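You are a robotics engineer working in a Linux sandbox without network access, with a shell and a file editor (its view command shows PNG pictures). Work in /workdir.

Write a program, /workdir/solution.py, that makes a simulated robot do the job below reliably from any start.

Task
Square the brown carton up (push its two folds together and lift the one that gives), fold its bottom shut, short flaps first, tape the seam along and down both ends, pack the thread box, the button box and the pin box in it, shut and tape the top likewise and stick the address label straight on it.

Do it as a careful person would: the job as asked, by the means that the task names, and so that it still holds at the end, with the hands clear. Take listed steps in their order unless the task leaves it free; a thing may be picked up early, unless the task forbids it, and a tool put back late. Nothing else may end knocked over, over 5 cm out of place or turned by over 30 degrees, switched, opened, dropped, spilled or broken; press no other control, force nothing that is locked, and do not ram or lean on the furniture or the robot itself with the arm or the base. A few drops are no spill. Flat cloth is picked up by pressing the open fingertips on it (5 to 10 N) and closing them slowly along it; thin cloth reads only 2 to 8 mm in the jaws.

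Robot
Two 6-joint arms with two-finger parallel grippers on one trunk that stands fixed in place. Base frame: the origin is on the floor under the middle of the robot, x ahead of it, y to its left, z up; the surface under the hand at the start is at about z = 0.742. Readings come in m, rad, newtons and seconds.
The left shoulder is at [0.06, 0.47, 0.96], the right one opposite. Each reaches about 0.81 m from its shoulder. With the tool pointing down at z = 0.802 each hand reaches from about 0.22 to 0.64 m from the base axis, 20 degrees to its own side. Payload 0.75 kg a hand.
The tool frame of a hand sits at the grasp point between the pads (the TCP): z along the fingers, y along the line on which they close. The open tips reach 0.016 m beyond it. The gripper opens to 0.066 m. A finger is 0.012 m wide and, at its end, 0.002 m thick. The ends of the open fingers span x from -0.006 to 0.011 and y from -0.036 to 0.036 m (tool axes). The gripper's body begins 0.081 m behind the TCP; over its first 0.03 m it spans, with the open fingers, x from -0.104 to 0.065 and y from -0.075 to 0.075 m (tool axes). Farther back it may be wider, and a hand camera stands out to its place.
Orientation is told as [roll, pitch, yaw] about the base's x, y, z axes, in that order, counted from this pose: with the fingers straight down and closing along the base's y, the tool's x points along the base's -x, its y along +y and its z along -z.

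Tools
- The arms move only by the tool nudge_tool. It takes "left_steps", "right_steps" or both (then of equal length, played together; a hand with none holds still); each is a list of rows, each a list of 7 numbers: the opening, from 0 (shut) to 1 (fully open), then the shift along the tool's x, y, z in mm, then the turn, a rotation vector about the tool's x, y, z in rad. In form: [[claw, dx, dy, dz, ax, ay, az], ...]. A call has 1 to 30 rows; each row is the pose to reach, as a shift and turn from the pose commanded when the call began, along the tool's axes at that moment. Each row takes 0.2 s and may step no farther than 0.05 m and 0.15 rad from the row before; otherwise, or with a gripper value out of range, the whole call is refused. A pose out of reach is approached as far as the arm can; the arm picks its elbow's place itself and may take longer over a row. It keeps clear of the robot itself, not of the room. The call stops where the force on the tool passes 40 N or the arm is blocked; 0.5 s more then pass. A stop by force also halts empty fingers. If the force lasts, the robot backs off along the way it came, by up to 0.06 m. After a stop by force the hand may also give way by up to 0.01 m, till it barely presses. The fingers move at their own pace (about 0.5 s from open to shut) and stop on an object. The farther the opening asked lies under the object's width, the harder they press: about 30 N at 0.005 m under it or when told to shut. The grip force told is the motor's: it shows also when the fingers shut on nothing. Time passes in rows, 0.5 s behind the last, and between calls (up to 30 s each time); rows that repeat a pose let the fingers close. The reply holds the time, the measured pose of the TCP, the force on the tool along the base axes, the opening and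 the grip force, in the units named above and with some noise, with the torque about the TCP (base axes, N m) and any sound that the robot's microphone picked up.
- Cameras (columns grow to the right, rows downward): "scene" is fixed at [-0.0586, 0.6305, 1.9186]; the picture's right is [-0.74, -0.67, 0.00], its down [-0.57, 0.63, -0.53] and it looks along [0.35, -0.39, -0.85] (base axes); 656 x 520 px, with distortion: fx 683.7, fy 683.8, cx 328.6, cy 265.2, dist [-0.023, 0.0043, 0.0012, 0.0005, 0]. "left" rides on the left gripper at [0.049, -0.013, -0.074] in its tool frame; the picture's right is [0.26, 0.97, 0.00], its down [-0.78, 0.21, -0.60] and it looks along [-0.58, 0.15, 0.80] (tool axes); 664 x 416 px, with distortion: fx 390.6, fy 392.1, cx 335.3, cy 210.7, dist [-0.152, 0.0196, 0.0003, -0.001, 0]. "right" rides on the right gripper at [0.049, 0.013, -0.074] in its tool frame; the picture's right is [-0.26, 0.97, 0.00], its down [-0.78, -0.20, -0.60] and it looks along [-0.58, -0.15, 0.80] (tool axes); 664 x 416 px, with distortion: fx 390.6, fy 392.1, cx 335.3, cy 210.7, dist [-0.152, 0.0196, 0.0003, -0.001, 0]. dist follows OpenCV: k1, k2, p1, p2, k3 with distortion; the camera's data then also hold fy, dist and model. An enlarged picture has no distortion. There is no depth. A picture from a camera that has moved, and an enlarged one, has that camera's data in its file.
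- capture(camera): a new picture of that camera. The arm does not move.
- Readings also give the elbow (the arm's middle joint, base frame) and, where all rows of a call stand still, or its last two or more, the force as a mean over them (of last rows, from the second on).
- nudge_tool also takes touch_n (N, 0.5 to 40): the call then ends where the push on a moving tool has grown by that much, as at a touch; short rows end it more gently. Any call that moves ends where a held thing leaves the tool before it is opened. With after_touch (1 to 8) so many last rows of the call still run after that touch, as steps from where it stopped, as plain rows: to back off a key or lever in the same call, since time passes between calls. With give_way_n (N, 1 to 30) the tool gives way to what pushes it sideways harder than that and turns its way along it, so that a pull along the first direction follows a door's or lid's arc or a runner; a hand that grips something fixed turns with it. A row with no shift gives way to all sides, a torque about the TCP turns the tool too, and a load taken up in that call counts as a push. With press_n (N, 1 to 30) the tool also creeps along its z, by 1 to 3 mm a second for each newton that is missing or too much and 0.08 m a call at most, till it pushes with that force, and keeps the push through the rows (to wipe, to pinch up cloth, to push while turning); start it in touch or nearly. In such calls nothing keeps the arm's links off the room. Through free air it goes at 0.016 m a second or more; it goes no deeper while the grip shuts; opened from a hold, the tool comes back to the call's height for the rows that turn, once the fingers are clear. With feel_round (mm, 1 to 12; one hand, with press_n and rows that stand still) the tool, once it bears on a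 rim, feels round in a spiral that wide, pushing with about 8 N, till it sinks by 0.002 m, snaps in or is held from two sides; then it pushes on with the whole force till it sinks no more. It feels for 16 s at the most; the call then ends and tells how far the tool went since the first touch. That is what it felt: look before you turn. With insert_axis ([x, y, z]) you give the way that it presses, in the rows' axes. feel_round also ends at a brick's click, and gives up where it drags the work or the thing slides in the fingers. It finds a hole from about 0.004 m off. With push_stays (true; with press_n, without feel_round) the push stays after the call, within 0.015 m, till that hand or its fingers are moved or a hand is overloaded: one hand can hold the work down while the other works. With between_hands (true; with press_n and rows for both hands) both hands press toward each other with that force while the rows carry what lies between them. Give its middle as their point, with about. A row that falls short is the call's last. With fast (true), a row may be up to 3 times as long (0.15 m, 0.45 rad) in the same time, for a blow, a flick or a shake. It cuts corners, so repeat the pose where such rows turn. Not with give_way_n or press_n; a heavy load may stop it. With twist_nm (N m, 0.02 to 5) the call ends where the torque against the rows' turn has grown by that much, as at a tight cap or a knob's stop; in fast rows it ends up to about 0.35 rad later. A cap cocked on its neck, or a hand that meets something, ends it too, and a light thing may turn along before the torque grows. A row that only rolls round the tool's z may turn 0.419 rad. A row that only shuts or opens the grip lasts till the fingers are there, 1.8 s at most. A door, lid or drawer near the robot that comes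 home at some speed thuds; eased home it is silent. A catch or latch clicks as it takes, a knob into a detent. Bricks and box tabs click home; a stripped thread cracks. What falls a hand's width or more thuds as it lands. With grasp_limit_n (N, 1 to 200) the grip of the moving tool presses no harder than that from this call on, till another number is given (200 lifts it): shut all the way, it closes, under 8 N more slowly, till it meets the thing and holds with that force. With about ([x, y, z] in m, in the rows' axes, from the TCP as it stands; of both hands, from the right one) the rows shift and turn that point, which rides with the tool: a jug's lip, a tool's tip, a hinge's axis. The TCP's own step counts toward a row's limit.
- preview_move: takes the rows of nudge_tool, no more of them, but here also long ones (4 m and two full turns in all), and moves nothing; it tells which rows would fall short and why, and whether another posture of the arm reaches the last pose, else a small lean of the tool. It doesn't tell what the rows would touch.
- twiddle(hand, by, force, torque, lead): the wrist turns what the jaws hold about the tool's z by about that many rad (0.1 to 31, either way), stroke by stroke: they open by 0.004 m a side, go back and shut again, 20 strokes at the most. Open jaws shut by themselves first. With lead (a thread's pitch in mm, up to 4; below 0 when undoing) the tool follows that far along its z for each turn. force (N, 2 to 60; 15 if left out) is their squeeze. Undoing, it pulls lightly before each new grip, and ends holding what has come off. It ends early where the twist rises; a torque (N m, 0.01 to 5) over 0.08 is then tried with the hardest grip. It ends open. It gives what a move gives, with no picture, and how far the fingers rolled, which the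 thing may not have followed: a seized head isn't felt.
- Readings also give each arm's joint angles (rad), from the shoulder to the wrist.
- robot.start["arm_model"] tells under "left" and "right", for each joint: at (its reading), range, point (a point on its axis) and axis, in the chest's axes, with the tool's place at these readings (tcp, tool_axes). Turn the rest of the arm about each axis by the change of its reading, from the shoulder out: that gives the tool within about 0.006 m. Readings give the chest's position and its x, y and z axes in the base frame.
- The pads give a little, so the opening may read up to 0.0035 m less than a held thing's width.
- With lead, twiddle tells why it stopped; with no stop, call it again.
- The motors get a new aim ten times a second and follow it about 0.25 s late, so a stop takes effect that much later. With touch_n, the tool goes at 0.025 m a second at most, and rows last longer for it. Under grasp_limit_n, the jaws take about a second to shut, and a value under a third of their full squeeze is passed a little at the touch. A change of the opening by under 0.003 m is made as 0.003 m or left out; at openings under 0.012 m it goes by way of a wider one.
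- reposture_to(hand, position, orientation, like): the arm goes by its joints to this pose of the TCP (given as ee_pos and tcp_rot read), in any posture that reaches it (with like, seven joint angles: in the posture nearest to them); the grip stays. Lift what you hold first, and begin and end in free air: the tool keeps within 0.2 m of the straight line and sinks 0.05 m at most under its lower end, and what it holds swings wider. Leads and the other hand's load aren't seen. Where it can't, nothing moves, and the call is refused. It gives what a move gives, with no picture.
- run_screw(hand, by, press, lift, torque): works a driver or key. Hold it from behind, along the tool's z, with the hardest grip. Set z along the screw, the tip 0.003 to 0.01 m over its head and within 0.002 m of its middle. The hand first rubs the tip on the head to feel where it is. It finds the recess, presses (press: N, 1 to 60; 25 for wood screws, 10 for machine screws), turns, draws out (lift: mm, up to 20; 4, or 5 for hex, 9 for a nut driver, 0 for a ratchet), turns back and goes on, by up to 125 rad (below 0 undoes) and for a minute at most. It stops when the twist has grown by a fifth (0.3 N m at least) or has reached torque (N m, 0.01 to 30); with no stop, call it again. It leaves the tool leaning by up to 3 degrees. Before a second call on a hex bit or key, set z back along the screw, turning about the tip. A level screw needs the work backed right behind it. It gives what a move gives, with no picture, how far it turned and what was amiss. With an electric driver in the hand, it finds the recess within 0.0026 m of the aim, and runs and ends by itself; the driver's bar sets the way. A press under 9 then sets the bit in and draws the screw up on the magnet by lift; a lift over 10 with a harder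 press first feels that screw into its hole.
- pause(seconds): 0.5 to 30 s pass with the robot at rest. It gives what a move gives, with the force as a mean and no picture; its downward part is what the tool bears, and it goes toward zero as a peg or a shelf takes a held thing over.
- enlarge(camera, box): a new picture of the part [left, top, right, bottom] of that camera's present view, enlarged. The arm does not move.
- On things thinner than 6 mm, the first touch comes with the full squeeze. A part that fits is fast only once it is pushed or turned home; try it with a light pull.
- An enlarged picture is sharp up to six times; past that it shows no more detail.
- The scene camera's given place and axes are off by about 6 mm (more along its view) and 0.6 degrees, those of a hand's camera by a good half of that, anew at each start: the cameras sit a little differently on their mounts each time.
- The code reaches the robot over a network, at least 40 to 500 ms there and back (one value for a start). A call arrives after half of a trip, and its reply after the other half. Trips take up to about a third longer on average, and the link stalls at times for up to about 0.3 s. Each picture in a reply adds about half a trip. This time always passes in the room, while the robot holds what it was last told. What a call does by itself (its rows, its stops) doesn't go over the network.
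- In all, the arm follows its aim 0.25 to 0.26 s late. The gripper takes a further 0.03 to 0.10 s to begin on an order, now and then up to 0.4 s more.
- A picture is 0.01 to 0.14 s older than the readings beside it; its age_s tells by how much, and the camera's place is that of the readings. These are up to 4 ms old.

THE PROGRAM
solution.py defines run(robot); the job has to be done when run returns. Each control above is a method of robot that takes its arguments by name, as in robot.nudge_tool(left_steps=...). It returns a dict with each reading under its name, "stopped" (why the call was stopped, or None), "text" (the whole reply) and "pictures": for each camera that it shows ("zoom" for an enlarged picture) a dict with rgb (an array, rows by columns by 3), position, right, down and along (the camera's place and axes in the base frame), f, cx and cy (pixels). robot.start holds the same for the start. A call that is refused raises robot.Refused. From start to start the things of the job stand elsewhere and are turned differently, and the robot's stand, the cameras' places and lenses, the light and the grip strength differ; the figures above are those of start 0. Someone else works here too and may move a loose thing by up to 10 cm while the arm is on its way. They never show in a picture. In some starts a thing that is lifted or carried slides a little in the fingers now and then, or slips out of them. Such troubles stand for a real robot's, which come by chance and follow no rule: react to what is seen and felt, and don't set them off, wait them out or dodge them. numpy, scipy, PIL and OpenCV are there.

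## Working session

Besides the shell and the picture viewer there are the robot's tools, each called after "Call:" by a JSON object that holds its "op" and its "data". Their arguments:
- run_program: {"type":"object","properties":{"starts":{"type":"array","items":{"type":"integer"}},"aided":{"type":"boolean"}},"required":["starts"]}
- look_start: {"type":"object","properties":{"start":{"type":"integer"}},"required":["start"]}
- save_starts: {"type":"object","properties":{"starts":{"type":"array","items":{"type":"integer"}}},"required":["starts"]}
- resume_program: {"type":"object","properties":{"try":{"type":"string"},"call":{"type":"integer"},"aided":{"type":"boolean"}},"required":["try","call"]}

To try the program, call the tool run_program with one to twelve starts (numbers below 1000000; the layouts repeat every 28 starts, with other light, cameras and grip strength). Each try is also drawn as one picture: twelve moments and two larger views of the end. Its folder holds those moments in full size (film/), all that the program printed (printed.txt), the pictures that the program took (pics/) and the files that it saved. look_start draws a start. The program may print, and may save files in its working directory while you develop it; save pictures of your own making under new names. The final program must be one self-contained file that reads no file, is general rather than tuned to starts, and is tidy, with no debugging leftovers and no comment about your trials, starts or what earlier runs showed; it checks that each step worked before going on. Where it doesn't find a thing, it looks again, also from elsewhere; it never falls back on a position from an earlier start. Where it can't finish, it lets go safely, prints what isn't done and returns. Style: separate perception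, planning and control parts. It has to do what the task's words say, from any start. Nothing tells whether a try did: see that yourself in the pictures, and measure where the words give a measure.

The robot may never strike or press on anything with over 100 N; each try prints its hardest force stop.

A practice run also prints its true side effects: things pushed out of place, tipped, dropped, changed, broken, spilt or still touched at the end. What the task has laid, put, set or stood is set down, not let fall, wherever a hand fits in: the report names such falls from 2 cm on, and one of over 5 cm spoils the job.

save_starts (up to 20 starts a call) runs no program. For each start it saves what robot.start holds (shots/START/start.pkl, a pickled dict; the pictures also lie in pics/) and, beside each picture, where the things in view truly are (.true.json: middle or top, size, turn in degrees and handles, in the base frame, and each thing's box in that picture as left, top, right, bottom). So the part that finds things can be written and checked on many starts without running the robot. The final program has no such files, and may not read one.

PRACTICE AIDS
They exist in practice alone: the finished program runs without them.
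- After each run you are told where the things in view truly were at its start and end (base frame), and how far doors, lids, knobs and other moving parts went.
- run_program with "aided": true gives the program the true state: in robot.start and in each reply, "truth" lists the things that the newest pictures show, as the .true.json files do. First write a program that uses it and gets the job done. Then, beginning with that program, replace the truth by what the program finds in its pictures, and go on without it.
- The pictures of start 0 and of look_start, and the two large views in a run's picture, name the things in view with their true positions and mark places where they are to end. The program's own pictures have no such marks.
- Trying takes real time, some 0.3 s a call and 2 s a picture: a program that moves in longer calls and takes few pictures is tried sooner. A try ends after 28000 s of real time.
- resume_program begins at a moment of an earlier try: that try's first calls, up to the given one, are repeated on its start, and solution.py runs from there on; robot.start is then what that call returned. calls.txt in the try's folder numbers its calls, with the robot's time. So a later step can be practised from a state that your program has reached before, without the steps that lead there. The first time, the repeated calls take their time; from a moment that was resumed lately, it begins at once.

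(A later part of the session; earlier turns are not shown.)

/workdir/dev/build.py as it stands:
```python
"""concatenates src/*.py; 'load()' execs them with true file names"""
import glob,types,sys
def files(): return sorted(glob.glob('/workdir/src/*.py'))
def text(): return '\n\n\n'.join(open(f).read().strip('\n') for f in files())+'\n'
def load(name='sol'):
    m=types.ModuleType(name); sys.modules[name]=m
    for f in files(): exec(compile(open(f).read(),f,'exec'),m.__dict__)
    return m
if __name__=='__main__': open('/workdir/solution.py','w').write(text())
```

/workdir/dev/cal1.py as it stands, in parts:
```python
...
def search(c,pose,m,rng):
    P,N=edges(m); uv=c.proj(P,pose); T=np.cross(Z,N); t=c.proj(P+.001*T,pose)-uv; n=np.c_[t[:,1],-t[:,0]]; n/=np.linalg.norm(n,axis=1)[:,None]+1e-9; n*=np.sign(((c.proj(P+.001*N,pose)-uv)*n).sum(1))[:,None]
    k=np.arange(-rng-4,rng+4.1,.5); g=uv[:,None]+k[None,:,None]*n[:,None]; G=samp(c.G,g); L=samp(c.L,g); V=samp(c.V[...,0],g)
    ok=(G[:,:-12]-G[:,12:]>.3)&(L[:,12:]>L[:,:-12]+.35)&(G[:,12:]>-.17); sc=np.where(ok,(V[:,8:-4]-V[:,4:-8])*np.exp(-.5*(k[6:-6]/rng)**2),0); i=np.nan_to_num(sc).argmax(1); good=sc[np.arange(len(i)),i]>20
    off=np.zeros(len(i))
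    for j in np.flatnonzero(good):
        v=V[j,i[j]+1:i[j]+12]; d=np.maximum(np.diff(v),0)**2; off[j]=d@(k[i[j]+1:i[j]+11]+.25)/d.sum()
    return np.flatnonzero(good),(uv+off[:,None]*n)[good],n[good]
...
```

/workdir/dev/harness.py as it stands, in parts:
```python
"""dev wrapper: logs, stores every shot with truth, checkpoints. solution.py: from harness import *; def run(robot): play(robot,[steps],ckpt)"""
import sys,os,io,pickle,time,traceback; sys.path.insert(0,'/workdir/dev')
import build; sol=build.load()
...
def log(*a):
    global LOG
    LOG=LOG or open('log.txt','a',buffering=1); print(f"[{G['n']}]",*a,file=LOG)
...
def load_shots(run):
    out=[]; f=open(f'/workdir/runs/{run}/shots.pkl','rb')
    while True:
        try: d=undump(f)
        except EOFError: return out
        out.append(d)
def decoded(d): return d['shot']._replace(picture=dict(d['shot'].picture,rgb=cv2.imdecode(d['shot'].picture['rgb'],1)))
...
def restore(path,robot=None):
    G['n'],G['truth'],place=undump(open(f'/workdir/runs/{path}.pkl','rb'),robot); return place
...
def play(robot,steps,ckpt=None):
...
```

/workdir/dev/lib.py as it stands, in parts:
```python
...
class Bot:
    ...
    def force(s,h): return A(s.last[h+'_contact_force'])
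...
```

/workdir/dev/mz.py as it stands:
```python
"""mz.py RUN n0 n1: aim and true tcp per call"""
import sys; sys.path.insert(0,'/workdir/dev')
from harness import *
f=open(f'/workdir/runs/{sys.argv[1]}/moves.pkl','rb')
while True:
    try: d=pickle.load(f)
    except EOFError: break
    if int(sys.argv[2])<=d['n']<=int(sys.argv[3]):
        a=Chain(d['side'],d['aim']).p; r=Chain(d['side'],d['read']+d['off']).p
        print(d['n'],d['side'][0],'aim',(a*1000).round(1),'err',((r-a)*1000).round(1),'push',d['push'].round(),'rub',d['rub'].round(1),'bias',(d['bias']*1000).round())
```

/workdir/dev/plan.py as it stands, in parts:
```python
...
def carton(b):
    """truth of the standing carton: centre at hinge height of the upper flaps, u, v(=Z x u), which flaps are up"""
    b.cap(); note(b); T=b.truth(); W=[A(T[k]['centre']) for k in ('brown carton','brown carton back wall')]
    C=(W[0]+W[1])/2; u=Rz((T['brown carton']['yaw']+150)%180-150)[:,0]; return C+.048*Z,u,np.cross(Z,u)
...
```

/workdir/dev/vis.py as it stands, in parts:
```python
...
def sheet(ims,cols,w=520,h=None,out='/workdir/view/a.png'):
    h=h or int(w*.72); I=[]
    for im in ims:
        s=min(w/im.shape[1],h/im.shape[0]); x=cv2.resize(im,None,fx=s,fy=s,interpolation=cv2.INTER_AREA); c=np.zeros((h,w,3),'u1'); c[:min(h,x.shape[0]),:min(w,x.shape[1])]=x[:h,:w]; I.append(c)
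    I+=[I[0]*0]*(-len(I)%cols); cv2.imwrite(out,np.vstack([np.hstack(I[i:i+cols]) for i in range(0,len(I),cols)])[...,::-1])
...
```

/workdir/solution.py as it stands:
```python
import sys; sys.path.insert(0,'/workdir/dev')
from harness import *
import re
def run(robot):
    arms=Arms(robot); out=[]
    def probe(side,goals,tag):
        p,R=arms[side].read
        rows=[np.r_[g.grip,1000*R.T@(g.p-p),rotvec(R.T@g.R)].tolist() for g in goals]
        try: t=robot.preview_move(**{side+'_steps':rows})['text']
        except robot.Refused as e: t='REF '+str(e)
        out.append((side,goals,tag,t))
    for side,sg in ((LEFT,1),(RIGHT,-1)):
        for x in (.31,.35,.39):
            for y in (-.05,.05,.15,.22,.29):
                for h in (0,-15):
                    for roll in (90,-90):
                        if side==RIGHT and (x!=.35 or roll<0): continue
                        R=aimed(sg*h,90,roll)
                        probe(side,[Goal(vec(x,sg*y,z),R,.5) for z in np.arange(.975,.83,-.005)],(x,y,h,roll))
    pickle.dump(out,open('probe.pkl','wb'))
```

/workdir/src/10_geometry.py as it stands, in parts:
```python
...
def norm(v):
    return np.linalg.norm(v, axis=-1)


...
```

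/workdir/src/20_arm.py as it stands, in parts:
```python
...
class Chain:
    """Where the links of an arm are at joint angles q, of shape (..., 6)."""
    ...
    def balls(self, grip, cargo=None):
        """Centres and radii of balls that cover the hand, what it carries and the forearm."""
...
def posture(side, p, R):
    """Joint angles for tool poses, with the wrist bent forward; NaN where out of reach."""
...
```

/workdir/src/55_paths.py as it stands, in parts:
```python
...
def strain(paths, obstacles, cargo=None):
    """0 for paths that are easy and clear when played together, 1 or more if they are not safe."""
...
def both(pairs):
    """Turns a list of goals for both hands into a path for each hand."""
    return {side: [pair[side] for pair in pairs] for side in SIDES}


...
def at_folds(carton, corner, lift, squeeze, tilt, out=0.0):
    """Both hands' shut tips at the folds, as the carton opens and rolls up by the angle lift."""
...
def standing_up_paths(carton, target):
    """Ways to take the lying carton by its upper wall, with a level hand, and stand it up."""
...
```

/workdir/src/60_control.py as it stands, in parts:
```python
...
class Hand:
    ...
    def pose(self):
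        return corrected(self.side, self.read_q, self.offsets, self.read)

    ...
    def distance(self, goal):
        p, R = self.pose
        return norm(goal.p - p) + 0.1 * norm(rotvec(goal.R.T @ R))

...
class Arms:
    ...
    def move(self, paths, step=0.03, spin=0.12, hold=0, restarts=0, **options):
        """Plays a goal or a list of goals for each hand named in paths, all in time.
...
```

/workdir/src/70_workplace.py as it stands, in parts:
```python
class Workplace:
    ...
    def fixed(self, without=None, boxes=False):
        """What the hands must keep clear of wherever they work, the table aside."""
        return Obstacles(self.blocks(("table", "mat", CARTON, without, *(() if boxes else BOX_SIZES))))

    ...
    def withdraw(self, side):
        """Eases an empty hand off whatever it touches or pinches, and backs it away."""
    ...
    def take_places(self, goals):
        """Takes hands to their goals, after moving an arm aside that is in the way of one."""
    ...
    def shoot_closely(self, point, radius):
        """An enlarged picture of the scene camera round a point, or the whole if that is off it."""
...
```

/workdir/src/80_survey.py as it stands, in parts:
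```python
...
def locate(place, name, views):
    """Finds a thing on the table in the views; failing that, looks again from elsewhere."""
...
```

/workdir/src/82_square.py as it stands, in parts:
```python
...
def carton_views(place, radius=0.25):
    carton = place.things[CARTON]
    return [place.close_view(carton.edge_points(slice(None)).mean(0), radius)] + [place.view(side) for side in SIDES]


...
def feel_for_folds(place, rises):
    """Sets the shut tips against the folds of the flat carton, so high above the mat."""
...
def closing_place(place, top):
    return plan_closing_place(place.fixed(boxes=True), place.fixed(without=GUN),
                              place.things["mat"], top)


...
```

```bash
cd /workdir; python3 - <<'E'
import sys,re; sys.path.insert(0,'/workdir/dev')
from harness import *
out=pickle.load(open('runs/077_start21/probe.pkl','rb'))
print(out[0][3][:500]); print(out[8][3][:500])
for side,goals,tag,t in out:
    m=re.search(r"row (\d+)[^;]*robot's body",t)
    i=int(m.group(1))-1 if m else None
    if i is None: print(side[0],tag,'none',t[:60].replace('\n',' ')); continue
    g=goals[i]; q=posture(side,g.p,g.R); c,r=Chain(side,q).balls(.5); d=STAND.distance(c)-r
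    print(side[0],tag,f"z={g.p[2]:.3f} gap {d.min()*1000:.0f} ball {d.argmin()} {c[d.argmin()].round(2)}",end=' | ' if tag[3]>0 and side==LEFT else '\n')
E
```

```text
left hand would fall short: row 1, 2, 3, 4, 5, 6, 7, 8, 9, 10, 11, 12, 13, 14, 15, 16, 17, 18, 19, 20, 21, 22, 23, 24, 25, 26, 27, 28, 29, 30 (row 1: the arm would meet the other arm; short by 0.198 m and 1.082 rad; no clear posture reaches the last pose from here; it does with the tool turned by [0.0, 0.262, 0.0] rad about the base axes)
left hand would fall short: row 23, 24, 25, 26, 27, 28, 29, 30 (row 23: the arm would meet the robot's body; short by 0.006 m and 0.0 rad; no clear posture reaches the last pose from here; it does with the tool turned by [0.0, 0.262, 0.0] rad about the base axes)
l (0.31, -0.05, 0, 90) none left hand would fall short: row 1, 2, 3, 4, 5, 6, 7, 8, 9, 1
l (0.31, -0.05, 0, -90) none left hand would fall short: row 1, 2, 3, 4, 5, 6, 7, 8, 9, 1
l (0.31, -0.05, -15, 90) z=0.870 gap -5 ball 24 [ 0.15 -0.01  0.87] | l (0.31, -0.05, -15, -90) none left hand would fall short: row 1, 2, 3, 4, 5, 6, 7, 8, 9, 1
l (0.31, 0.05, 0, 90) z=0.870 gap -5 ball 23 [0.18 0.05 0.87] | l (0.31, 0.05, 0, -90) none left hand would fall short: row 1, 2, 3, 4, 5, 6, 7, 8, 9, 1
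l (0.31, 0.05, -15, 90) z=0.865 gap -10 ball 24 [0.15 0.09 0.86] | l (0.31, 0.05, -15, -90) none left hand would fall short: row 1, 2, 3, 4, 5, 6, 7, 8, 9, 1
l (0.31, 0.15, 0, 90) z=0.865 gap -10 ball 23 [0.17 0.15 0.86] | l (0.31, 0.15, 0, -90) none left hand would fall short: row 1, 2, 3, 4, 5, 6, 7, 8, 9, 1
l (0.31, 0.15, -15, 90) z=0.865 gap -10 ball 24 [0.15 0.19 0.86] | l (0.31, 0.15, -15, -90) none left hand would fall short: row 1, 2, 3, 4, 5, 6, 7, 8, 9, 1
l (0.31, 0.22, 0, 90) z=0.865 gap -10 ball 23 [0.17 0.22 0.86] | l (0.31, 0.22, 0, -90) none left hand would fall short: row 1, 2, 3, 4, 5, 6, 7, 8, 9, 1
l (0.31, 0.22, -15, 90) z=0.865 gap -10 ball 24 [0.15 0.26 0.86] | l (0.31, 0.22, -15, -90) none left hand would fall short: row 1, 2, 3, 4, 5, 6, 7, 8, 9, 1
l (0.31, 0.29, 0, 90) z=0.865 gap -10 ball 23 [0.18 0.29 0.86] | l (0.31, 0.29, 0, -90) none left hand would fall short: row 1, 2, 3, 4, 5, 6, 7, 8, 9, 1
l (0.31, 0.29, -15, 90) z=0.865 gap -10 ball 24 [0.15 0.33 0.86] | l (0.31, 0.29, -15, -90) none left hand would fall short: row 1, 2, 3, 4, 5, 6, 7, 8, 9, 1
l (0.35, -0.05, 0, 90) none left hand would fall short: row 1, 2, 3, 4, 5, 6, 7, 8, 9, 1
l (0.35, -0.05, 0, -90) none left hand would fall short: row 1, 2, 3, 4, 5, 6, 7, 8, 9, 1
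l (0.35, -0.05, -15, 90) none left hand would fall short: row 1, 2, 3, 4, 5, 6, 7, 8, 9, 1
l (0.35, -0.05, -15, -90) none left hand would fall short: row 1, 2, 3, 4, 5, 6, 7, 8, 9, 1
l (0.35, 0.05, 0, 90) z=0.860 gap -15 ball 25 [0.15 0.05 0.86] | l (0.35, 0.05, 0, -90) none left hand would fall short: row 1, 2, 3, 4, 5, 6, 7, 8, 9, 1
l (0.35, 0.05, -15, 90) z=0.855 gap -20 ball 25 [0.16 0.1  0.85] | l (0.35, 0.05, -15, -90) none left hand would fall short: row 1, 2, 3, 4, 5, 6, 7, 8, 9, 1
l (0.35, 0.15, 0, 90) z=0.855 gap -20 ball 25 [0.15 0.15 0.86] | l (0.35, 0.15, 0, -90) none left hand would fall short: row 1, 2, 3, 4, 5, 6, 7, 8, 9, 1
l (0.35, 0.15, -15, 90) z=0.850 gap -25 ball 25 [0.16 0.2  0.85] | l (0.35, 0.15, -15, -90) none left hand would fall short: row 1, 2, 3, 4, 5, 6, 7, 8, 9, 1
l (0.35, 0.22, 0, 90) z=0.855 gap -20 ball 25 [0.15 0.22 0.85] | l (0.35, 0.22, 0, -90) none left hand would fall short: row 1, 2, 3, 4, 5, 6, 7, 8, 9, 1
l (0.35, 0.22, -15, 90) z=0.850 gap -25 ball 25 [0.16 0.27 0.85] | l (0.35, 0.22, -15, -90) z=0.845 gap -30 ball 25 [0.16 0.27 0.84]
l (0.35, 0.29, 0, 90) z=0.855 gap -20 ball 25 [0.15 0.29 0.85] | l (0.35, 0.29, 0, -90) none left hand would fall short: row 1, 2, 3, 4, 5, 6, 7, 8, 9, 1
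l (0.35, 0.29, -15, 90) z=0.855 gap -20 ball 25 [0.16 0.34 0.86] | l (0.35, 0.29, -15, -90) none left hand would fall short: row 1, 2, 3, 4, 5, 6, 7, 8, 9, 1
l (0.39, -0.05, 0, 90) none left hand would fall short: row 1, 2, 3, 4, 5, 6, 7, 8, 9, 1
l (0.39, -0.05, 0, -90) none left hand would fall short: row 1, 2, 3, 4, 5, 6, 7, 8, 9, 1
l (0.39, -0.05, -15, 90) none left hand would fall short: row 1, 2, 3, 4, 5, 6, 7, 8, 9, 1
l (0.39, -0.05, -15, -90) none left hand would fall short: row 1, 2, 3, 4, 5, 6, 7, 8, 9, 1
l (0.39, 0.05, 0, 90) z=0.845 gap -25 ball 25 [0.19 0.05 0.84] | l (0.39, 0.05, 0, -90) none left hand would fall short: row 1, 2, 3, 4, 5, 6, 7, 8, 9, 1
l (0.39, 0.05, -15, 90) none every row is in reach
l (0.39, 0.05, -15, -90) none left hand would fall short: row 1, 2, 3, 4, 5, 6, 7, 8, 9, 1
l (0.39, 0.15, 0, 90) z=0.840 gap -28 ball 25 [0.19 0.15 0.84] | l (0.39, 0.15, 0, -90) none left hand would fall short: row 1, 2, 3, 4, 5, 6, 7, 8, 9, 1
l (0.39, 0.15, -15, 90) z=0.830 gap -23 ball 25 [0.2  0.2  0.83] | l (0.39, 0.15, -15, -90) none left hand would fall short: row 1, 2, 3, 4, 5, 6, 7, 8, 9, 1
l (0.39, 0.22, 0, 90) z=0.840 gap -28 ball 25 [0.19 0.22 0.84] | l (0.39, 0.22, 0, -90) none left hand would fall short: row 1, 2, 3, 4, 5, 6, 7, 8, 9, 1
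l (0.39, 0.22, -15, 90) z=0.830 gap -23 ball 25 [0.2  0.27 0.83] | l (0.39, 0.22, -15, -90) none left hand would fall short: row 1, 2, 3, 4, 5, 6, 7, 8, 9, 1
l (0.39, 0.29, 0, 90) z=0.840 gap -28 ball 25 [0.19 0.29 0.84] | l (0.39, 0.29, 0, -90) none left hand would fall short: row 1, 2, 3, 4, 5, 6, 7, 8, 9, 1
l (0.39, 0.29, -15, 90) z=0.835 gap -23 ball 25 [0.2  0.34 0.84] | l (0.39, 0.29, -15, -90) none left hand would fall short: row 1, 2, 3, 4, 5, 6, 7, 8, 9, 1
r (0.35, -0.05, 0, 90) none right hand would fall short: row 1, 2, 3, 4, 5, 6, 7, 8, 9, 
r (0.35, -0.05, -15, 90) none right hand would fall short: row 1, 2, 3, 4, 5, 6, 7, 8, 9, 
r (0.35, 0.05, 0, 90) none right hand would fall short: row 1, 2, 3, 4, 5, 6, 7, 8, 9, 
r (0.35, 0.05, -15, 90) none right hand would fall short: row 1, 2, 3, 4, 5, 6, 7, 8, 9, 
r (0.35, 0.15, 0, 90) none right hand would fall short: row 1, 2, 3, 4, 5, 6, 7, 8, 9, 
r (0.35, 0.15, -15, 90) none right hand would fall short: row 1, 2, 3, 4, 5, 6, 7, 8, 9, 
r (0.35, 0.22, 0, 90) none right hand would fall short: row 1, 2, 3, 4, 5, 6, 7, 8, 9, 
r (0.35, 0.22, -15, 90) none right hand would fall short: row 1, 2, 3, 4, 5, 6, 7, 8, 9, 
r (0.35, 0.29, 0, 90) none right hand would fall short: row 1, 2, 3, 4, 5, 6, 7, 8, 9, 
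r (0.35, 0.29, -15, 90) none right hand would fall short: row 1, 2, 3, 4, 5, 6, 7, 8, 9, 
```

```bash
cd /workdir; python3 - <<'E'
import sys,re; sys.path.insert(0,'/workdir/dev')
from harness import *
out=pickle.load(open('runs/077_start21/probe.pkl','rb'))
for side,goals,tag,t in out:
    if side==LEFT and tag[3]<0 and tag[1]>.1:
        g=goals[0]; q=posture(side,g.p,g.R); print(tag,q.round(2),re.sub(r'row \d+(, \d+)* ','',t)[27:190])
p=restore('076_start21/2'); c=p.things[CARTON]; t=closing_place(p,False)
for i,path in enumerate(standing_up_paths(c,t)): print(i,round(strain({LEFT:path},p.fixed()),2),posture(LEFT,path[0].p,path[0].R).round(2),path[0].R[:,0].round(1))
E
grep -n '!!' runs/076_start13/log.txt | cut -c1-200; python3 dev/mz.py 076_start21 283 285 | cut -c1-80
```

```text
(0.31, 0.15, 0, -90) [-1.42  0.34  2.21  1.7   1.48  2.16]  (row 1: joint 6 at its end (1 is at the shoulder); short by 0.076 m and 0.82 rad; no clear posture reaches the last pose from here; it does with the tool turned b
(0.31, 0.15, -15, -90) [-1.36  0.24  2.4   1.99  1.35  2.03]  (row 1: joint 6 at its end (1 is at the shoulder); short by 0.075 m and 0.768 rad; no clear posture reaches the last pose from here; it does with the tool turned 
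(0.31, 0.22, 0, -90) [-1.37  0.2   2.47  1.75  1.48  2.04]  (row 1: joint 6 at its end (1 is at the shoulder); short by 0.052 m and 0.82 rad; no clear posture reaches the last pose from here; it does with the tool turned b
(0.31, 0.22, -15, -90) [-1.29  0.11  2.64  2.08  1.37  1.91]  (row 1: the arm can't take that pose from this posture; short by 0.057 m and 0.82 rad; no clear posture reaches the last pose from here; it does with the tool tur
(0.31, 0.29, 0, -90) [-1.3   0.07  2.71  1.82  1.48  1.92]  (row 1: joint 6 at its end (1 is at the shoulder); short by 0.035 m and 0.803 rad; no clear posture reaches the last pose from here; it does with the tool turned 
(0.31, 0.29, -15, -90) [-1.15 -0.03  2.87  2.23  1.38  1.81]  (row 1: the arm can't take that pose from this posture; short by 0.037 m and 0.768 rad; no clear posture reaches the last pose from here; it does with the tool tu
(0.35, 0.15, 0, -90) [-1.3   0.35  2.17  1.8   1.41  2.16]  (row 1: joint 6 at its end (1 is at the shoulder); short by 0.07 m and 0.82 rad; no clear posture reaches the last pose from here; it does with the tool turned by
(0.35, 0.15, -15, -90) [-1.22  0.26  2.36  2.11  1.28  2.01]  (row 1: the arm can't take that pose from this posture; short by 0.077 m and 0.855 rad; no clear posture reaches the last pose from here; it does with the tool tu
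(0.35, 0.22, 0, -90) [-1.23  0.22  2.43  1.88  1.41  2.04]  (row 1: joint 6 at its end (1 is at the shoulder); short by 0.044 m and 0.82 rad; no clear posture reaches the last pose from here; it does with the tool turned b
(0.35, 0.22, -15, -90) [-1.12  0.13  2.59  2.24  1.3   1.89]  (row 27: the arm would meet the robot's body; short by 0.005 m and 0.0 rad; no clear posture reaches the last pose from here; it does with the tool turned by [0.0
(0.35, 0.29, 0, -90) [-1.11  0.1   2.66  2.    1.4   1.92]  (row 1: joint 6 at its end (1 is at the shoulder); short by 0.023 m and 0.82 rad; no clear posture reaches the last pose from here; it does with the tool turned b
(0.35, 0.29, -15, -90) [-0.92  0.02  2.8   2.45  1.31  1.78]  (row 1: joint 4 at its end (1 is at the shoulder); short by 0.019 m and 0.559 rad; no clear posture reaches the last pose from here; it does with the tool turned 
(0.39, 0.15, 0, -90) [-1.18  0.38  2.12  1.89  1.35  2.17]  (row 1: joint 6 at its end (1 is at the shoulder); short by 0.068 m and 0.82 rad; no clear posture reaches the last pose from here; it does with the tool turned b
(0.39, 0.15, -15, -90) [-1.1   0.29  2.3   2.22  1.21  2.  ]  (row 1: the arm can't take that pose from this posture; short by 0.074 m and 0.838 rad; another posture of the arm reaches the last pose)
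(0.39, 0.22, 0, -90) [-1.09  0.25  2.37  1.99  1.34  2.04]  (row 1: joint 6 at its end (1 is at the shoulder); short by 0.041 m and 0.838 rad; no clear posture reaches the last pose from here; it does with the tool turned 
(0.39, 0.22, -15, -90) [-0.97  0.17  2.52  2.38  1.23  1.87]  (row 1: the arm can't take that pose from this posture; short by 0.043 m and 0.82 rad; another posture of the arm reaches the last pose)
(0.39, 0.29, 0, -90) [-0.95  0.14  2.59  2.15  1.33  1.92]  (row 1: the arm can't take that pose from this posture; short by 0.016 m and 0.908 rad; no clear posture reaches the last pose from here; it does with the tool tu
(0.39, 0.29, -15, -90) [-0.75  0.07  2.71  2.62  1.25  1.75]  (row 1: joint 4 at its end (1 is at the shoulder); short by 0.01 m and 0.506 rad; no clear posture reaches the last pose from here; it does with the tool turned b
0 20.0 [-1.2   0.55  2.73  2.12  1.65 -1.69] [0.2 1.  0. ]
1 20.0 [-1.2   0.55  2.73  2.12  1.65  1.45] [-0.2 -1.   0. ]
2 0.72 [-0.7   0.64  2.89  2.87  1.95 -1.67] [ 0.4  0.9 -0. ]
3 0.72 [-0.7   0.64  2.89  2.87  1.95  1.47] [-0.4 -0.9  0. ]
4 20.0 [-0.96  0.59  2.82  2.62  1.8  -1.7 ] [ 0.4  0.9 -0. ]
5 20.0 [-0.96  0.59  2.82  2.62  1.8   1.44] [-0.4 -0.9  0. ]
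6 20.0 [-0.32  0.6   2.83 -2.73  1.84 -1.46] [0.7 0.8 0. ]
7 20.0 [-0.32  0.6   2.83 -2.73  1.84  1.68] [-0.7 -0.8  0. ]
8 20.0 [-0.6   0.58  2.8  -3.03  1.81 -1.54] [0.7 0.8 0. ]
9 20.0 [-0.6   0.58  2.8  -3.03  1.81  1.6 ] [-0.7 -0.8  0. ]
10 20.0 [-0.25  0.55  2.74 -2.5   1.69 -1.48] [0.8 0.6 0. ]
11 20.0 [-0.25  0.55  2.74 -2.5   1.69  1.66] [-0.8 -0.6  0. ]
128:[576] !! stopped in row 21 (right hand): the force on the tool passed its limit at 40 N (the readings are from after the stop); the commanded pose is now the measured one
135:[598] !! stopped in row 21 (right hand): the force on the tool passed its limit at 40 N (the readings are from after the stop); the commanded pose is now the measured one
191:[751] !! right hand out of reach, approached as far as the arm can: row 8 (row 8: the arm would meet the robot's body; short by 0.004 m and 0.0 rad)
283 r aim [ 300. -470. 1000.] err [ 0.8 -0.5 -0.5] push [0. 0. 0.] rub [-1. -1. 
284 l aim [380.7 441.4 935.3] err [ 0.4 -0.9 -0.3] push [0. 0. 0.] rub [-1.  1. 
```

```bash
cd /workdir; grep -v recognise runs/076_start7/log.txt | sed 's/np.float64//g' | cut -c1-150 | head -24; python3 dev/mz.py 076_start7 105 140 | cut -c1-90
```

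```text
[47] CKPT 0 t=117 real=94 cpu=3
[61] CKPT 1 t=136 real=116 cpu=5
[61] lay out [0.465 0.103 0.745] -94.06756976092028 [0.46  0.2   0.745] -100.0 [(3.7467896801817884), (0.23148797197466742)]
[75] lay out [0.465 0.103 0.745] -94.06756976092028 [0.46  0.2   0.745] -100.0 [(3.7467896801817884), (0.23148797197466742)]
[90] lay out [0.465 0.103 0.745] -94.06756976092028 [0.46  0.2   0.745] -100.0 [(3.7467896801817884), (0.23148797197466742)]
[106] lay out [0.467 0.196 0.745] -100.0707062181396 [0.46  0.2   0.745] -100.0 [(0.22736534657819438), (0.23148797197466742)]
[134] prise 0.3407 0.003
[135] Trying again, as the fold did not give.
[146] track [0.455 0.127 0.748] -100 [ 2.  5.  0.  0. -3.] 0.73
[146]    true (array([0.454, 0.131, 0.748]), -99.0) lw=2 ([0.466, 0.2, 0.744], -99.0, 0)
[146] lay out [0.467 0.196 0.745] -99.81064101731378 [0.46  0.2   0.745] -100.0 [(0.22725397978022208), (0.23148797197466742)]
[170] prise 0.3407 0.0015
[171] Trying again, as the fold did not give.
[182] track [0.456 0.125 0.748] -99 [ 2.  4.  0.  1. -3.] 0.72
[182]    true (array([0.456, 0.13 , 0.748]), -99.0) lw=2 ([0.467, 0.199, 0.744], -99.0, 0)
[182] lay out [0.468 0.194 0.745] -99.37151636915625 [0.46  0.2   0.745] -100.0 [(0.22562630394530528), (0.23148797197466742)]
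[210] prise 0.3411 0.0008
[211] Trying again, as the fold did not give.
[222] track [0.457 0.123 0.748] -99 [ 2.  5.  0.  1. -3.] 0.72
[222]    true (array([0.456, 0.128, 0.748]), -98.0) lw=2 ([0.466, 0.197, 0.744], -98.0, 0)
[222] lay out [0.467 0.192 0.745] -98.55348842372238 [0.46  0.2   0.745] -100.0 [(0.23024729644261513), (0.23148797197466742)]
[253] prise 0.3398 0.0003
[254] Trying again, as the fold did not give.
[265] track [0.457 0.123 0.748] -98 [ 2.  5.  0. -1. -3.] 0.7
107 l aim [488.4 314.3 804.3] err [-0.8  0.3 -0.4] push [0. 0. 0.] rub [-1.  1. -1. -1. -1
108 r aim [422.5 -56.6 812.9] err [-1.9  1.5  0.9] push [0. 0. 0.] rub [ 1.  1. -1.  1. -1
112 l aim [487.9 315.1 763.3] err [-0.9 -0.1 -0.4] push [0. 0. 0.] rub [-0.4  1.  -1.  -1.
112 r aim [423.3 -56.  767.6] err [-1.8  1.7  1. ] push [0. 0. 0.] rub [ 0.8  1.  -0.8  1.
113 r aim [423.3 -56.  767.6] err [ 1.1 -0.5  1.1] push [0. 0. 0.] rub [-1.  1. -1.  1.  1
114 r aim [423.3 -56.  767.6] err [ 0.6 -0.6 -1.5] push [0. 0. 0.] rub [ 1.  1.  1. -1. -1
115 r aim [423.3 -56.  767.6] err [-1.2  0.4 -0.6] push [0. 0. 0.] rub [ 1. -1. -1. -1.  1
116 l aim [487.9 315.1 760.3] err [-0.1 -0.3 -0.6] push [0. 0. 0.] rub [-0.4  1.  -1.  -1.
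117 l aim [487.9 315.1 757.3] err [-0.4 -0.2 -0.4] push [0. 0. 0.] rub [-0.4  1.  -1.  -1.
118 l aim [487.9 315.1 754.3] err [-0.4 -0.1 -0.5] push [0. 0. 0.] rub [-0.4  1.  -1.  -1.
119 l aim [487.9 315.1 751.3] err [0.3 0.1 2.2] push [0. 0. 0.] rub [-0.4  1.  -1.  -1.  -
120 l aim [487.9 315.1 758.9] err [ 0.4 -0.1  0.6] push [0. 0. 0.] rub [-0.4 -1.   0.4  1.
121 r aim [423.3 -56.  764.6] err [2.7 3.7 5.1] push [0. 0. 0.] rub [ 1.   1.  -1.   0.3 -
122 r aim [423.3 -56.  761.6] err [1.8 2.9 3.3] push [0. 0. 0.] rub [ 1.  1. -1.  1. -1. -
123 r aim [423.3 -56.  758.6] err [1.5 2.6 2.8] push [0. 0. 0.] rub [ 1.  1. -1.  1. -1. -
124 r aim [423.3 -56.  755.6] err [0.9 2.2 2.2] push [0. 0. 0.] rub [ 1.  1. -1.  1. -1. -
125 r aim [423.3 -56.  752.6] err [1.1 2.6 4.4] push [0. 0. 0.] rub [ 1.  1. -1.  1. -1. -
126 r aim [423.3 -56.  749.6] err [0.6 2.7 6.5] push [0. 0. 0.] rub [ 1.  1. -1.  1. -1. -
127 r aim [423.3 -56.  764.9] err [1.4 1.2 2.2] push [0. 0. 0.] rub [ 1.  -1.   0.2 -1.   
128 l aim [486.3 306.3 756.9] err [2.2 1.1 3.3] push [0. 0. 0.] rub [-1. -0.  1. -1. -1. -
128 r aim [424.8 -47.1 762.9] err [-1.4  0.7  0.5] push [0. 0. 0.] rub [ 1.  1. -1. -1.  1
129 l aim [486.3 306.3 754.9] err [ 0.1  0.3 -0.1] push [0. 0. 0.] rub [-1.   1.   0.6 -1.
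130 l aim [486.3 306.3 756. ] err [ 0.1  0.3 -1.2] push [0. 0. 0.] rub [-1.   0.1  0.8 -0.
131 l aim [486.3 306.3 757.3] err [ 0.4  0.3 -0.8] push [0. 0. 0.] rub [-1.  -1.   1.  -0.
132 l aim [486.3 306.3 757.3] err [ 0.  -0.4 -0.2] push [-1. -5.  0.] rub [-1.  -0.9  1.  
132 r aim [424.8 -47.1 762.9] err [0.1 1.4 1.2] push [1. 5. 0.] rub [ 1.   0.2 -1.   0.9 -
133 l aim [486.3 306.3 757.3] err [-2.4 -2.6  0.1] push [ -2. -13.   0.] rub [ 1.  -0.7  1
133 r aim [424.8 -47.1 792.9] err [-1.5  3.   2. ] push [ 2. 13.  0.] rub [-0.3 -1.  -1.  
134 l aim [486.7 308.2 754.3] err [-0.  -0.1  1. ] push [ -2. -10.   2.] rub [ 1.   0.6 -0
134 r aim [427.5 -31.7 827.5] err [ 0.6 -3.  -2. ] push [ 2. 10. -2.] rub [-1. -1. -1.  1.
135 l aim [486.3 306.3 757.3] err [-0.2  1.2 -0.3] push [0. 0. 0.] rub [ 1.  -1.   0.6  1.
135 r aim [424.8 -47.1 762.9] err [-0.  -0.2  0.7] push [0. 0. 0.] rub [-1.   1.   1.  -1.
136 l aim [486.7 307.4 757.5] err [ 0.1  1.  -0.6] push [0. 0. 0.] rub [ 1.  -1.   0.9  1.
137 l aim [489.9 326.4 795.6] err [-1.2  1.8 -0.7] push [0. 0. 0.] rub [ 1.  -1.   0.5  1.
138 l aim [492.1 339.  835.9] err [-0.1  1.8  0. ] push [0. 0. 0.] rub [ 1. -1. -1.  1.  1
139 r aim [424.2 -48.3 762.6] err [ 0.4 -0.7 -0.6] push [0. 0. 0.] rub [-0.7  0.3  1.  -1.
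140 r aim [422.1 -60.2 805.1] err [ 0.9 -0.1  1.5] push [0. 0. 0.] rub [-1. -1.  1. -1.  1
```

```bash
cd /workdir; cat > solution.py <<'E'
import sys; sys.path.insert(0,'/workdir/dev')
from harness import *
def exp(place):
    arms=place.arms
    for rises in ((.0015,.006),(.003,.005),(.003,.0075)):
        locate(place,CARTON,carton_views(place)); carton=place.things[CARTON]
        ready=at_folds(carton,2,0,0,24,.007)
        place.take_places({s:g.by(.05*Z) for s,g in ready.items()})
        feel_for_folds(place,dict(zip(SIDES,rises)))
        left,right,u=arms[LEFT].aim,arms[RIGHT].aim,carton.u
        log('rises',rises); done=[]
        for F,lift in ((5,0),(9,.003),(12,.007),(14,.012),(14,.012),(16,.012),(18,.012),(20,.012),(22,.012)):
            st={LEFT:left.by(push=F*u),RIGHT:right.by(lift*Z,push=-F*u)}
            try: arms.move(st,step=.002,hold=3)
            except Trouble as e: log(e); break
            place.shoot_closely(arms[RIGHT].tips,.05); T=G['seen']
            lw=[t['now'] for n,t in T.items() if 'now' in t and ('left wall' in n or 'right wall' in n)]
            log(F,lift,'span',round(norm(arms[RIGHT].tips-arms[LEFT].tips),4),lw,'dz',[(round((arms[s].pose[0][2]-g.p[2])*1000,1)) for s,g in ((LEFT,left),(RIGHT,right))],'F',[round(arms[s].force@u) for s in SIDES])
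            if lw and lw[0]>6: break
        arms.move(both([{LEFT:left.by(push=5*u),RIGHT:right.by(push=-5*u)},{LEFT:left,RIGHT:right}]),step=.004)
        for s in SIDES: place.withdraw(s)
def run(robot): play(robot,[lay_out,exp],'076_start7/1')
E
echo ok
```

```text
ok
```

Call:
{"op": "resume_program", "data": {"try": "076_start7", "call": 61, "aided": true}}

```text
start 7: the program ran to its end; ended at 387 s after 183 calls; force stops 0; side effects: none; picture: runs/078_start7/film.png
truly, at the start (base frame, m): brown carton middle [0.465, 0.108, 0.744], turned -94.0 degrees; thread box middle [0.414, 0.337, 0.757], turned 65.0 degrees; brown carton inside top [0.423, 0.111, 0.815], turned -94.0 degrees; button box middle [0.624, 0.407, 0.756], turned 104.0 degrees; pin box middle [0.518, 0.317, 0.753], turned -51.0 degrees; address label middle [0.455, -0.252, 0.815], turned -69.0 degrees; brown carton back bottom flap middle [0.372, -0.026, 0.753], turned to 0.0 degrees (shut 90.0, open 0.0); brown carton back wall middle [0.456, -0.031, 0.753], turned to 178.0 degrees (shut 90.0, open 0.0); brown carton front bottom flap middle [0.381, 0.114, 0.744], turned to 0.0 degrees (shut 90.0, open 0.0); brown carton left bottom flap middle [0.387, 0.144, 0.75], turned to 0.0 degrees (shut 90.0, open 0.0); brown carton back top flap middle [0.54, -0.037, 0.753], turned to 0.0 degrees (shut 90.0, open 0.0); brown carton left wall middle [0.467, 0.138, 0.75], turned to 2.0 degrees (shut 90.0, open 0.0); brown carton front top flap middle [0.549, 0.103, 0.744], turned to 0.0 degrees (shut 90.0, open 0.0); brown carton left top flap middle [0.547, 0.133, 0.75], turned to 0.0 degrees (shut 90.0, open 0.0); label feeder middle [0.486, -0.24, 0.777],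 turned -69.0 degrees
truly, at the end (base frame, m): brown carton middle [0.477, 0.216, 0.744], turned -97.0 degrees; thread box middle [0.418, 0.511, 0.757], turned 5.0 degrees; brown carton inside top [0.435, 0.22, 0.815], turned -97.0 degrees; button box middle [0.624, 0.407, 0.756], turned 104.0 degrees; pin box middle [0.57, 0.536, 0.753], turned -21.0 degrees; address label middle [0.455, -0.252, 0.815], turned -69.0 degrees; brown carton left wall middle [0.48, 0.246, 0.75], turned to 2.0 degrees (shut 90.0, open 0.0); brown carton right wall middle [0.458, 0.046, 0.746], turned to 2.0 degrees (shut 90.0, open 0.0); brown carton left top flap middle [0.56, 0.236, 0.75], turned to -0.0 degrees (shut 90.0, open 0.0); brown carton back wall middle [0.461, 0.077, 0.753], turned to 178.0 degrees (shut 90.0, open 0.0); brown carton left bottom flap middle [0.401, 0.255, 0.75], turned to 0.2 degrees (shut 90.0, open 0.0); brown carton back top flap middle [0.544, 0.067, 0.753], turned to 0.1 degrees (shut 90.0, open 0.0); brown carton back bottom flap middle [0.378, 0.086, 0.752], turned to 0.1 degrees (shut 90.0, open 0.0); brown carton front top flap middle [0.56, 0.206, 0.744], turned to 0.3 degrees (shut 90.0, open 0.0); brown carton front bottom flap middle [0.394, 0.225, 0.744], turned to 0.1 degrees (shut 90.0, open 0.0); label feeder middle [0.486, -0.24, 0.777], turned -69.0 degrees
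truly, parts that move: brown carton back bottom flap turns from 90 (shut) to 0 (open) degrees: 0 at the start, 0 to 0.1 on the way, 0.1 at the end; brown carton back wall turns from 90 (shut) to 0 (open) degrees: 178 at the start, 173.6 to 178 on the way, 178 at the end; brown carton front bottom flap turns from 90 (shut) to 0 (open) degrees: 0 at the start, 0 to 0.2 on the way, 0.1 at the end; brown carton left bottom flap turns from 90 (shut) to 0 (open) degrees: 0 at the start, 0 to 0.2 on the way, 0.2 at the end; brown carton back top flap turns from 90 (shut) to 0 (open) degrees: 0 at the start, 0 to 0.1 on the way, 0.1 at the end; brown carton left wall turns from 90 (shut) to 0 (open) degrees: 2 at the start, 2 to 6.4 on the way, 2 at the end; brown carton front top flap turns from 90 (shut) to 0 (open) degrees: 0 at the start, 0 to 0.3 on the way, 0.3 at the end; brown carton left top flap turns from 90 (shut) to 0 (open) degrees: 0 at the start, 0 to 0.1 on the way, -0 at the end
```

```bash
cd /workdir; sed -n '/rises/,$p' runs/078_start7/log.txt | grep -v recognise| sed 's/np.float64//g' | cut -c1-150
```

```text
[133] rises (0.0015, 0.006)
[135] 5 0 span 0.3404 [2.0] dz [(2.2), (1.2)] F [-5, 8]
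[137] 9 0.003 span 0.3402 [2.6] dz [(1.3), (2.9)] F [-11, 1]
[139] 12 0.007 span 0.3401 [4.1] dz [(1.9), (6.6)] F [-13, 10]
[141] 14 0.012 span 0.3398 [6.4] dz [(1.9), (11.6)] F [-15, 8]
[171] rises (0.003, 0.005)
[173] 5 0 span 0.3414 [2.0, 2.0] dz [(-1.3), (1.1)] F [-5, 6]
[175] 9 0.003 span 0.3409 [2.0, 2.0] dz [(-1.3), (3.9)] F [-10, 1]
[177] 12 0.007 span 0.3407 [2.0, 2.0] dz [(-2.6), (7.7)] F [-15, 4]
[179] 14 0.012 span 0.3405 [2.0, 2.0] dz [(-2.8), (12.1)] F [-16, 5]
[181] 14 0.012 span 0.3407 [2.0, 2.0] dz [(-3.0), (12.7)] F [-15, 6]
[183] 16 0.012 span 0.3405 [2.0, 2.0] dz [(-3.1), (13.1)] F [-17, 8]
[185] 18 0.012 span 0.3403 [2.0, 2.0] dz [(-3.0), (13.8)] F [-21, 7]
[186] !! stopped in row 3 (left hand): the arm was blocked; the commanded pose is now the measured one
[186] stopped in row 3 (left hand): the arm was blocked; the commanded pose is now the measured one
[222] rises (0.003, 0.0075)
[224] 5 0 span 0.3395 [2.0, 2.0] dz [(2.8), (1.1)] F [-6, 5]
[226] 9 0.003 span 0.3394 [2.0, 2.0] dz [(2.9), (5.4)] F [-11, 7]
[228] 12 0.007 span 0.3392 [2.0, 2.0] dz [(3.1), (9.3)] F [-14, -2]
[230] 14 0.012 span 0.3391 [2.0, 2.0] dz [(3.1), (14.2)] F [-17, 8]
[232] 14 0.012 span 0.3392 [2.0, 2.0] dz [(3.1), (14.8)] F [-17, 9]
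[234] 16 0.012 span 0.3376 [2.0, 2.0] dz [(3.8), (15.3)] F [-18, 11]
[236] 18 0.012 span 0.3376 [2.0, 2.0] dz [(3.8), (16.1)] F [-22, 6]
[237] !! stopped in row 3 (left hand): the arm was blocked (hand on something outside); the commanded pose is now the measured one
[237] stopped in row 3 (left hand): the arm was blocked (hand on something outside); the commanded pose is now the measured one
[244] CKPT exp t=387 real=295 cpu=19
```

```bash
cd /workdir; sed -n '/CKPT 4/,/CKPT 5/p;/CKPT 8/,/CKPT 9/p' runs/076_start13/log.txt | grep -v "recognise\|heard rip"| sed 's/np.float64//g; s/(array//; s/ltf=1 //' | cut -c1-160; grep 'tape \[\|prised\|cut\|label' runs/076_start13/log.txt runs/074_start0/log.txt | cut -c1-170
```

```text
[364] CKPT 4 t=801 real=690 cpu=40
[377] track [ 0.405 -0.03   0.861] -30 [91. 48. 86. 53. 84.] 0.83
[377]    true ([ 0.403, -0.028,  0.861]), -30.0) Kbf=53 fbf=52 lbf=88 lw=91 rbf=88 rw=91 ([0.368, -0.091, 0.861], -30.0, 90)
[381] bear [ 0.0022 -0.0006  0.0033]
[383] gun 0.57 [ 1. -2.  5.] [-0. -1. -0.]
[384]   roll (0.124, -0.04, 78, 0, 0) at [121.   3. -39.]  F [ 7. 18. -2.] g 21.8 q2 1.26
[386]   roll (0.109, -0.002, 78, -7, 0) at [92.  4.  2.]  F [ 2. -4. -8.] g 23.4 q2 1.18
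[387]   roll (0.111, 0.023, 77, -1, 0) at [103.   1.  22.]  F [ -3. -12. -10.] g 21.8 q2 1.09
[389]   roll (0.088, 0.021, 77, -1, 0) at [85. -2. 24.]  F [ 6. 19.  3.] g 21.8 q2 1.14
[391]   roll (0.035, 0.014, 77, -1, -12) at [46.  2. 19.]  F [ 3. 12.  9.] g 21.8 q2 1.22
[397] bear [ 0.0024  0.0023 -0.003 ]
[399]   roll (-0.092, 0.015, 30, 0, -4) at [-90.   1.  13.]  F [ 10. -13.  -4.] g 21.8 q2 1.12
[400]   roll (-0.118, -0.009, 28, 0, 0) at [-119.    3.   -9.]  F [ 4. -6. -2.] g 21.8 q2 1.04
[401] heard snap, rip
[401]   roll (-0.113, -0.011, 28, 5, -1) at [-102.    6.  -12.]  F [-17.  17.  -6.] g 23.7 q2 1.06
[401] prised 0.001899999999999999 -0.01933333333333334
[402]   roll (-0.113, (-0.01933333333333334), 28, 5, -1) at [-102.    5.  -22.]  F [-5. -0.  0.] g 23.5 q2 1.09
[403] heard snap
[403]   roll (-0.113, (-0.01933333333333334), 44, 5, 0) at [-100.    2.  -21.]  F [-12.  14.  -6.] g 23.5 q2 1.19
[404]   roll (-0.13, 0.04, 58, 0, 0) at [-124.    3.   44.]  F [-1.  2. -9.] g 23.0 q2 1.0
[408]   roll (-0.1, 0.065, 62, 0, 0) at [-95.   4.  67.]  F [-3.  7. -7.] g 22.9 q2 0.97
[408] cut True
[424] track [ 0.405 -0.029  0.861] -30 [91. 88. 90. 92. 90.] 0.8
[424]    true ([ 0.404, -0.027,  0.861]), -30.0) fbf=90 ftf=1 ([0.369, -0.09, 0.861], -30.0, 90)
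[424] tape [ 0.56 -0.01  0.47  0.7   0.8   0.79  0.76  0.76  0.32  0.25]
[424] TAPE NOT ON
[424] CKPT 5 t=956 real=858 cpu=41
[567] CKPT 8 t=1246 real=1102 cpu=46
[567] fold 0.381161471951145
[572] track [ 0.414 -0.033  0.792] -19 [90. -0.  0.  2. -0.] 0.78
[572]    true ([ 0.411, -0.031,  0.792]), -19.0) fbf=90 ftf=1 lbf=90 lw=91 rbf=90 rw=91 ([0.435, 0.037, 0.792], -19.0, 90)
[576] !! stopped in row 21 (right hand): the force on the tool passed its limit at 40 N (the readings are from after the stop); the commanded pose is now the me
[576] Trying again, as stopped in row 21 (right hand): the force on the tool passed its limit at 40 N (the readings are from after the stop); the commanded pose
[589] track [ 0.415 -0.024  0.792] -18 [89. -0. 25.  1. 53.] 0.81
[589]    true ([ 0.414, -0.022,  0.792]), -18.0) Kbf=90 ftf=1 lbf=90 ltf=56 lw=91 rtf=25 rw=91 ([0.436, 0.046, 0.792], -18.0, 90)
[589] fold 0.5885696937523522
[594] track [ 0.415 -0.023  0.792] -18 [89. -0. 24.  2. 54.] 0.82
[594]    true ([ 0.414, -0.022,  0.792]), -18.0) fbf=90 ftf=1 lbf=90 ltf=56 lw=91 rbf=90 rtf=25 rw=91 ([0.436, 0.046, 0.792], -18.0, 90)
[598] !! stopped in row 21 (right hand): the force on the tool passed its limit at 40 N (the readings are from after the stop); the commanded pose is now the me
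[598] Trying again, as stopped in row 21 (right hand): the force on the tool passed its limit at 40 N (the readings are from after the stop); the commanded pose
[611] track [ 0.399 -0.005  0.792] -14 [89. -0. 27.  1. 52.] 0.8
[611]    true ([ 0.397, -0.003,  0.792]), -14.0) Kbf=90 fbf=90 ftf=1 lbf=90 ltf=56 lw=91 rtf=26 ([0.415, 0.066, 0.792], -14.0, 90)
[611] fold 0.7629278934188298
[616] track [ 0.399 -0.005  0.792] -14 [89.  0. 26.  1. 55.] 0.81
[616]    true ([ 0.397, -0.003,  0.792]), -14.0) fbf=90 ftf=1 lbf=90 ltf=56 lw=91 rbf=90 rtf=26 rw=91 ([0.415, 0.066, 0.792], -14.0, 90)
[627] track [0.36  0.003 0.792] -11 [90. -2. 80. -0. 53.] 0.82
[627]    true ([0.359, 0.004, 0.792]), -10.0) Kbf=90 Ktf=-1 lbf=90 ltf=56 lw=91 rtf=83 rw=91 ([0.373, 0.075, 0.792], -10.0, 90)
[627] fold 0.4859074367913047
[632] track [0.361 0.003 0.792] -10 [89. -2. 81.  1. 53.] 0.86
[632]    true ([0.359, 0.004, 0.792]), -10.0) Ktf=-1 fbf=90 lbf=90 ltf=56 lw=91 rbf=90 rtf=83 rw=91 ([0.373, 0.075, 0.792], -10.0, 90)
[643] track [0.362 0.002 0.792] -10 [90. -2. 80. -0. 82.] 0.83
[643]    true ([0.36 , 0.003, 0.792]), -10.0) Kbf=90 Ktf=-1 lbf=90 ltf=85 lw=91 rtf=83 rw=91 ([0.374, 0.074, 0.792], -10.0, 90)
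[643] fold 0.5504517440820322
[648] track [0.363 0.002 0.792] -10 [90. -1. 81.  1. 81.] 0.85
[648]    true ([0.36 , 0.003, 0.792]), -10.0) Kbf=90 Ktf=-1 fbf=90 ltf=85 lw=91 rtf=83 rw=91 ([0.374, 0.074, 0.792], -10.0, 90)
[659] track [0.369 0.004 0.792] -14 [90. 49. 79. 83. 79.] 0.86
[659]    true ([0.367, 0.004, 0.792]), -13.0) Ktf=52 fbf=90 ftf=53 lbf=90 ltf=87 lw=90 rtf=87 rw=90 ([0.384, 0.074, 0.792], -13.0, 90)
[659] CKPT 9 t=1480 real=1333 cpu=52
runs/076_start13/log.txt:[68] recognise label feeder [ 0.339 -0.191  0.816] -28 [0.62]
runs/076_start13/log.txt:[401] prised 0.001899999999999999 -0.01933333333333334
runs/076_start13/log.txt:[408] cut True
runs/076_start13/log.txt:[424] tape [ 0.56 -0.01  0.47  0.7   0.8   0.79  0.76  0.76  0.32  0.25]
runs/076_start13/log.txt:[699] prised 0.0013999999999999985 -0.02225000000000001
runs/076_start13/log.txt:[705] cut True
runs/076_start13/log.txt:[721] tape [0.56 0.54 0.68 0.69 0.74 0.74 0.73 0.75 0.5  0.51]
runs/076_start13/log.txt:[724] recognise label feeder [ 0.339 -0.192  0.816] -28 [0.77]
runs/076_start13/log.txt:[736] label 0.9641126 [ 0.001  -0.      0.0005] [-0.   0.   0.5]
runs/076_start13/log.txt:[751] TROUBLE 11 a hand could not follow its path ['<lambda>:87', 'stick_label:99', 'lay_label:116', 'move:167', 'send:115', '_send:219']
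runs/074_start0/log.txt:[65] recognise label feeder [ 0.341 -0.245  0.816] -1 [0.81]
runs/074_start0/log.txt:[295] prised 0.0010000000000000009 -0.02509090909090908
runs/074_start0/log.txt:[302] cut True
runs/074_start0/log.txt:[320] tape [0.71 0.75 0.54 0.58 0.59 0.55 0.58 0.6  0.25 0.23]
runs/074_start0/log.txt:[505] prised 0.0006999999999999992 -0.028363636363636372
runs/074_start0/log.txt:[512] cut True
runs/074_start0/log.txt:[530] tape [0.51 0.55 0.53 0.57 0.61 0.6  0.57 0.6  0.42 0.44]
runs/074_start0/log.txt:[533] recognise label feeder [ 0.341 -0.245  0.816] 0 [0.85]
runs/074_start0/log.txt:[545] label 0.76448214 [ 0.0019 -0.0022 -0.0006] [-0.   0.  -0.2]
runs/074_start0/log.txt:[568] label on 0.57112724 [-0.0013  0.03    0.0025] -1.8060234749082866
```

```bash
cd /workdir; python3 - <<'E'
import sys; sys.path.insert(0,'/workdir/dev')
from harness import *
from vis import sheet
S=load_shots('076_start13')
print([(d['n'],d['shot'].camera[0]) for d in S if 415<=d['n']<=425 or 540<=d['n']<=590])
for d in S:
    if d['n'] in (467,478,509,524,549,564,589): print(d['n'],[(k[:3],t['centre'],t['yaw'],t['tilt']) for k,t in d['truth'].items() if k in BOX_SIZES])
L=[d for d in S if d['shot'].camera=='left']
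pick=[[d for d in L if 415<=d['n']<=425][0],[d for d in L if 476<=d['n']<=480][0],[d for d in L if 545<=d['n']<=549][-1],[d for d in L if 578<=d['n']<=590][0]]
sheet([decoded(d).picture['rgb'] for d in pick],2,w=640,h=400)
E
```

```text
[(415, 'r'), (416, 's'), (418, 'l'), (420, 'r'), (424, 's'), (540, 'r'), (549, 'l'), (552, 's'), (553, 'l'), (554, 'r'), (564, 'l'), (566, 'r'), (567, 's'), (570, 's'), (571, 'l'), (572, 'r'), (585, 'l'), (588, 'r'), (589, 's')]
467 [('thr', [0.425, 0.047, 0.969], 174.0, 44), ('but', [0.597, 0.383, 0.756], -171.0, 0), ('pin', [0.405, 0.516, 0.753], 100.0, 0)]
478 [('thr', [0.411, -0.021, 0.766], 178.0, 0), ('but', [0.597, 0.383, 0.756], -171.0, 0), ('pin', [0.405, 0.516, 0.753], 100.0, 0)]
509 [('thr', [0.411, -0.021, 0.766], 178.0, 0), ('but', [0.434, 0.048, 0.984], -10.0, 48), ('pin', [0.405, 0.516, 0.753], 100.0, 0)]
524 [('thr', [0.411, -0.02, 0.766], 178.0, 0), ('but', [0.438, 0.108, 0.765], -10.0, 0), ('pin', [0.405, 0.516, 0.753], 100.0, 0)]
549 [('thr', [0.411, -0.02, 0.766], 178.0, 0), ('but', [0.438, 0.108, 0.765], -10.0, 0), ('pin', [0.438, 0.038, 0.764], -7.0, 8)]
564 [('thr', [0.477, -0.04, 0.766], -104.0, 0), ('but', [0.357, 0.014, 0.765], 68.0, 0), ('pin', [0.424, -0.001, 0.764], 71.0, 9)]
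589 [('thr', [0.48, -0.03, 0.766], -103.0, 0), ('but', [0.358, 0.021, 0.765], 69.0, 0), ('pin', [0.426, 0.008, 0.763], 72.0, 8)]
```

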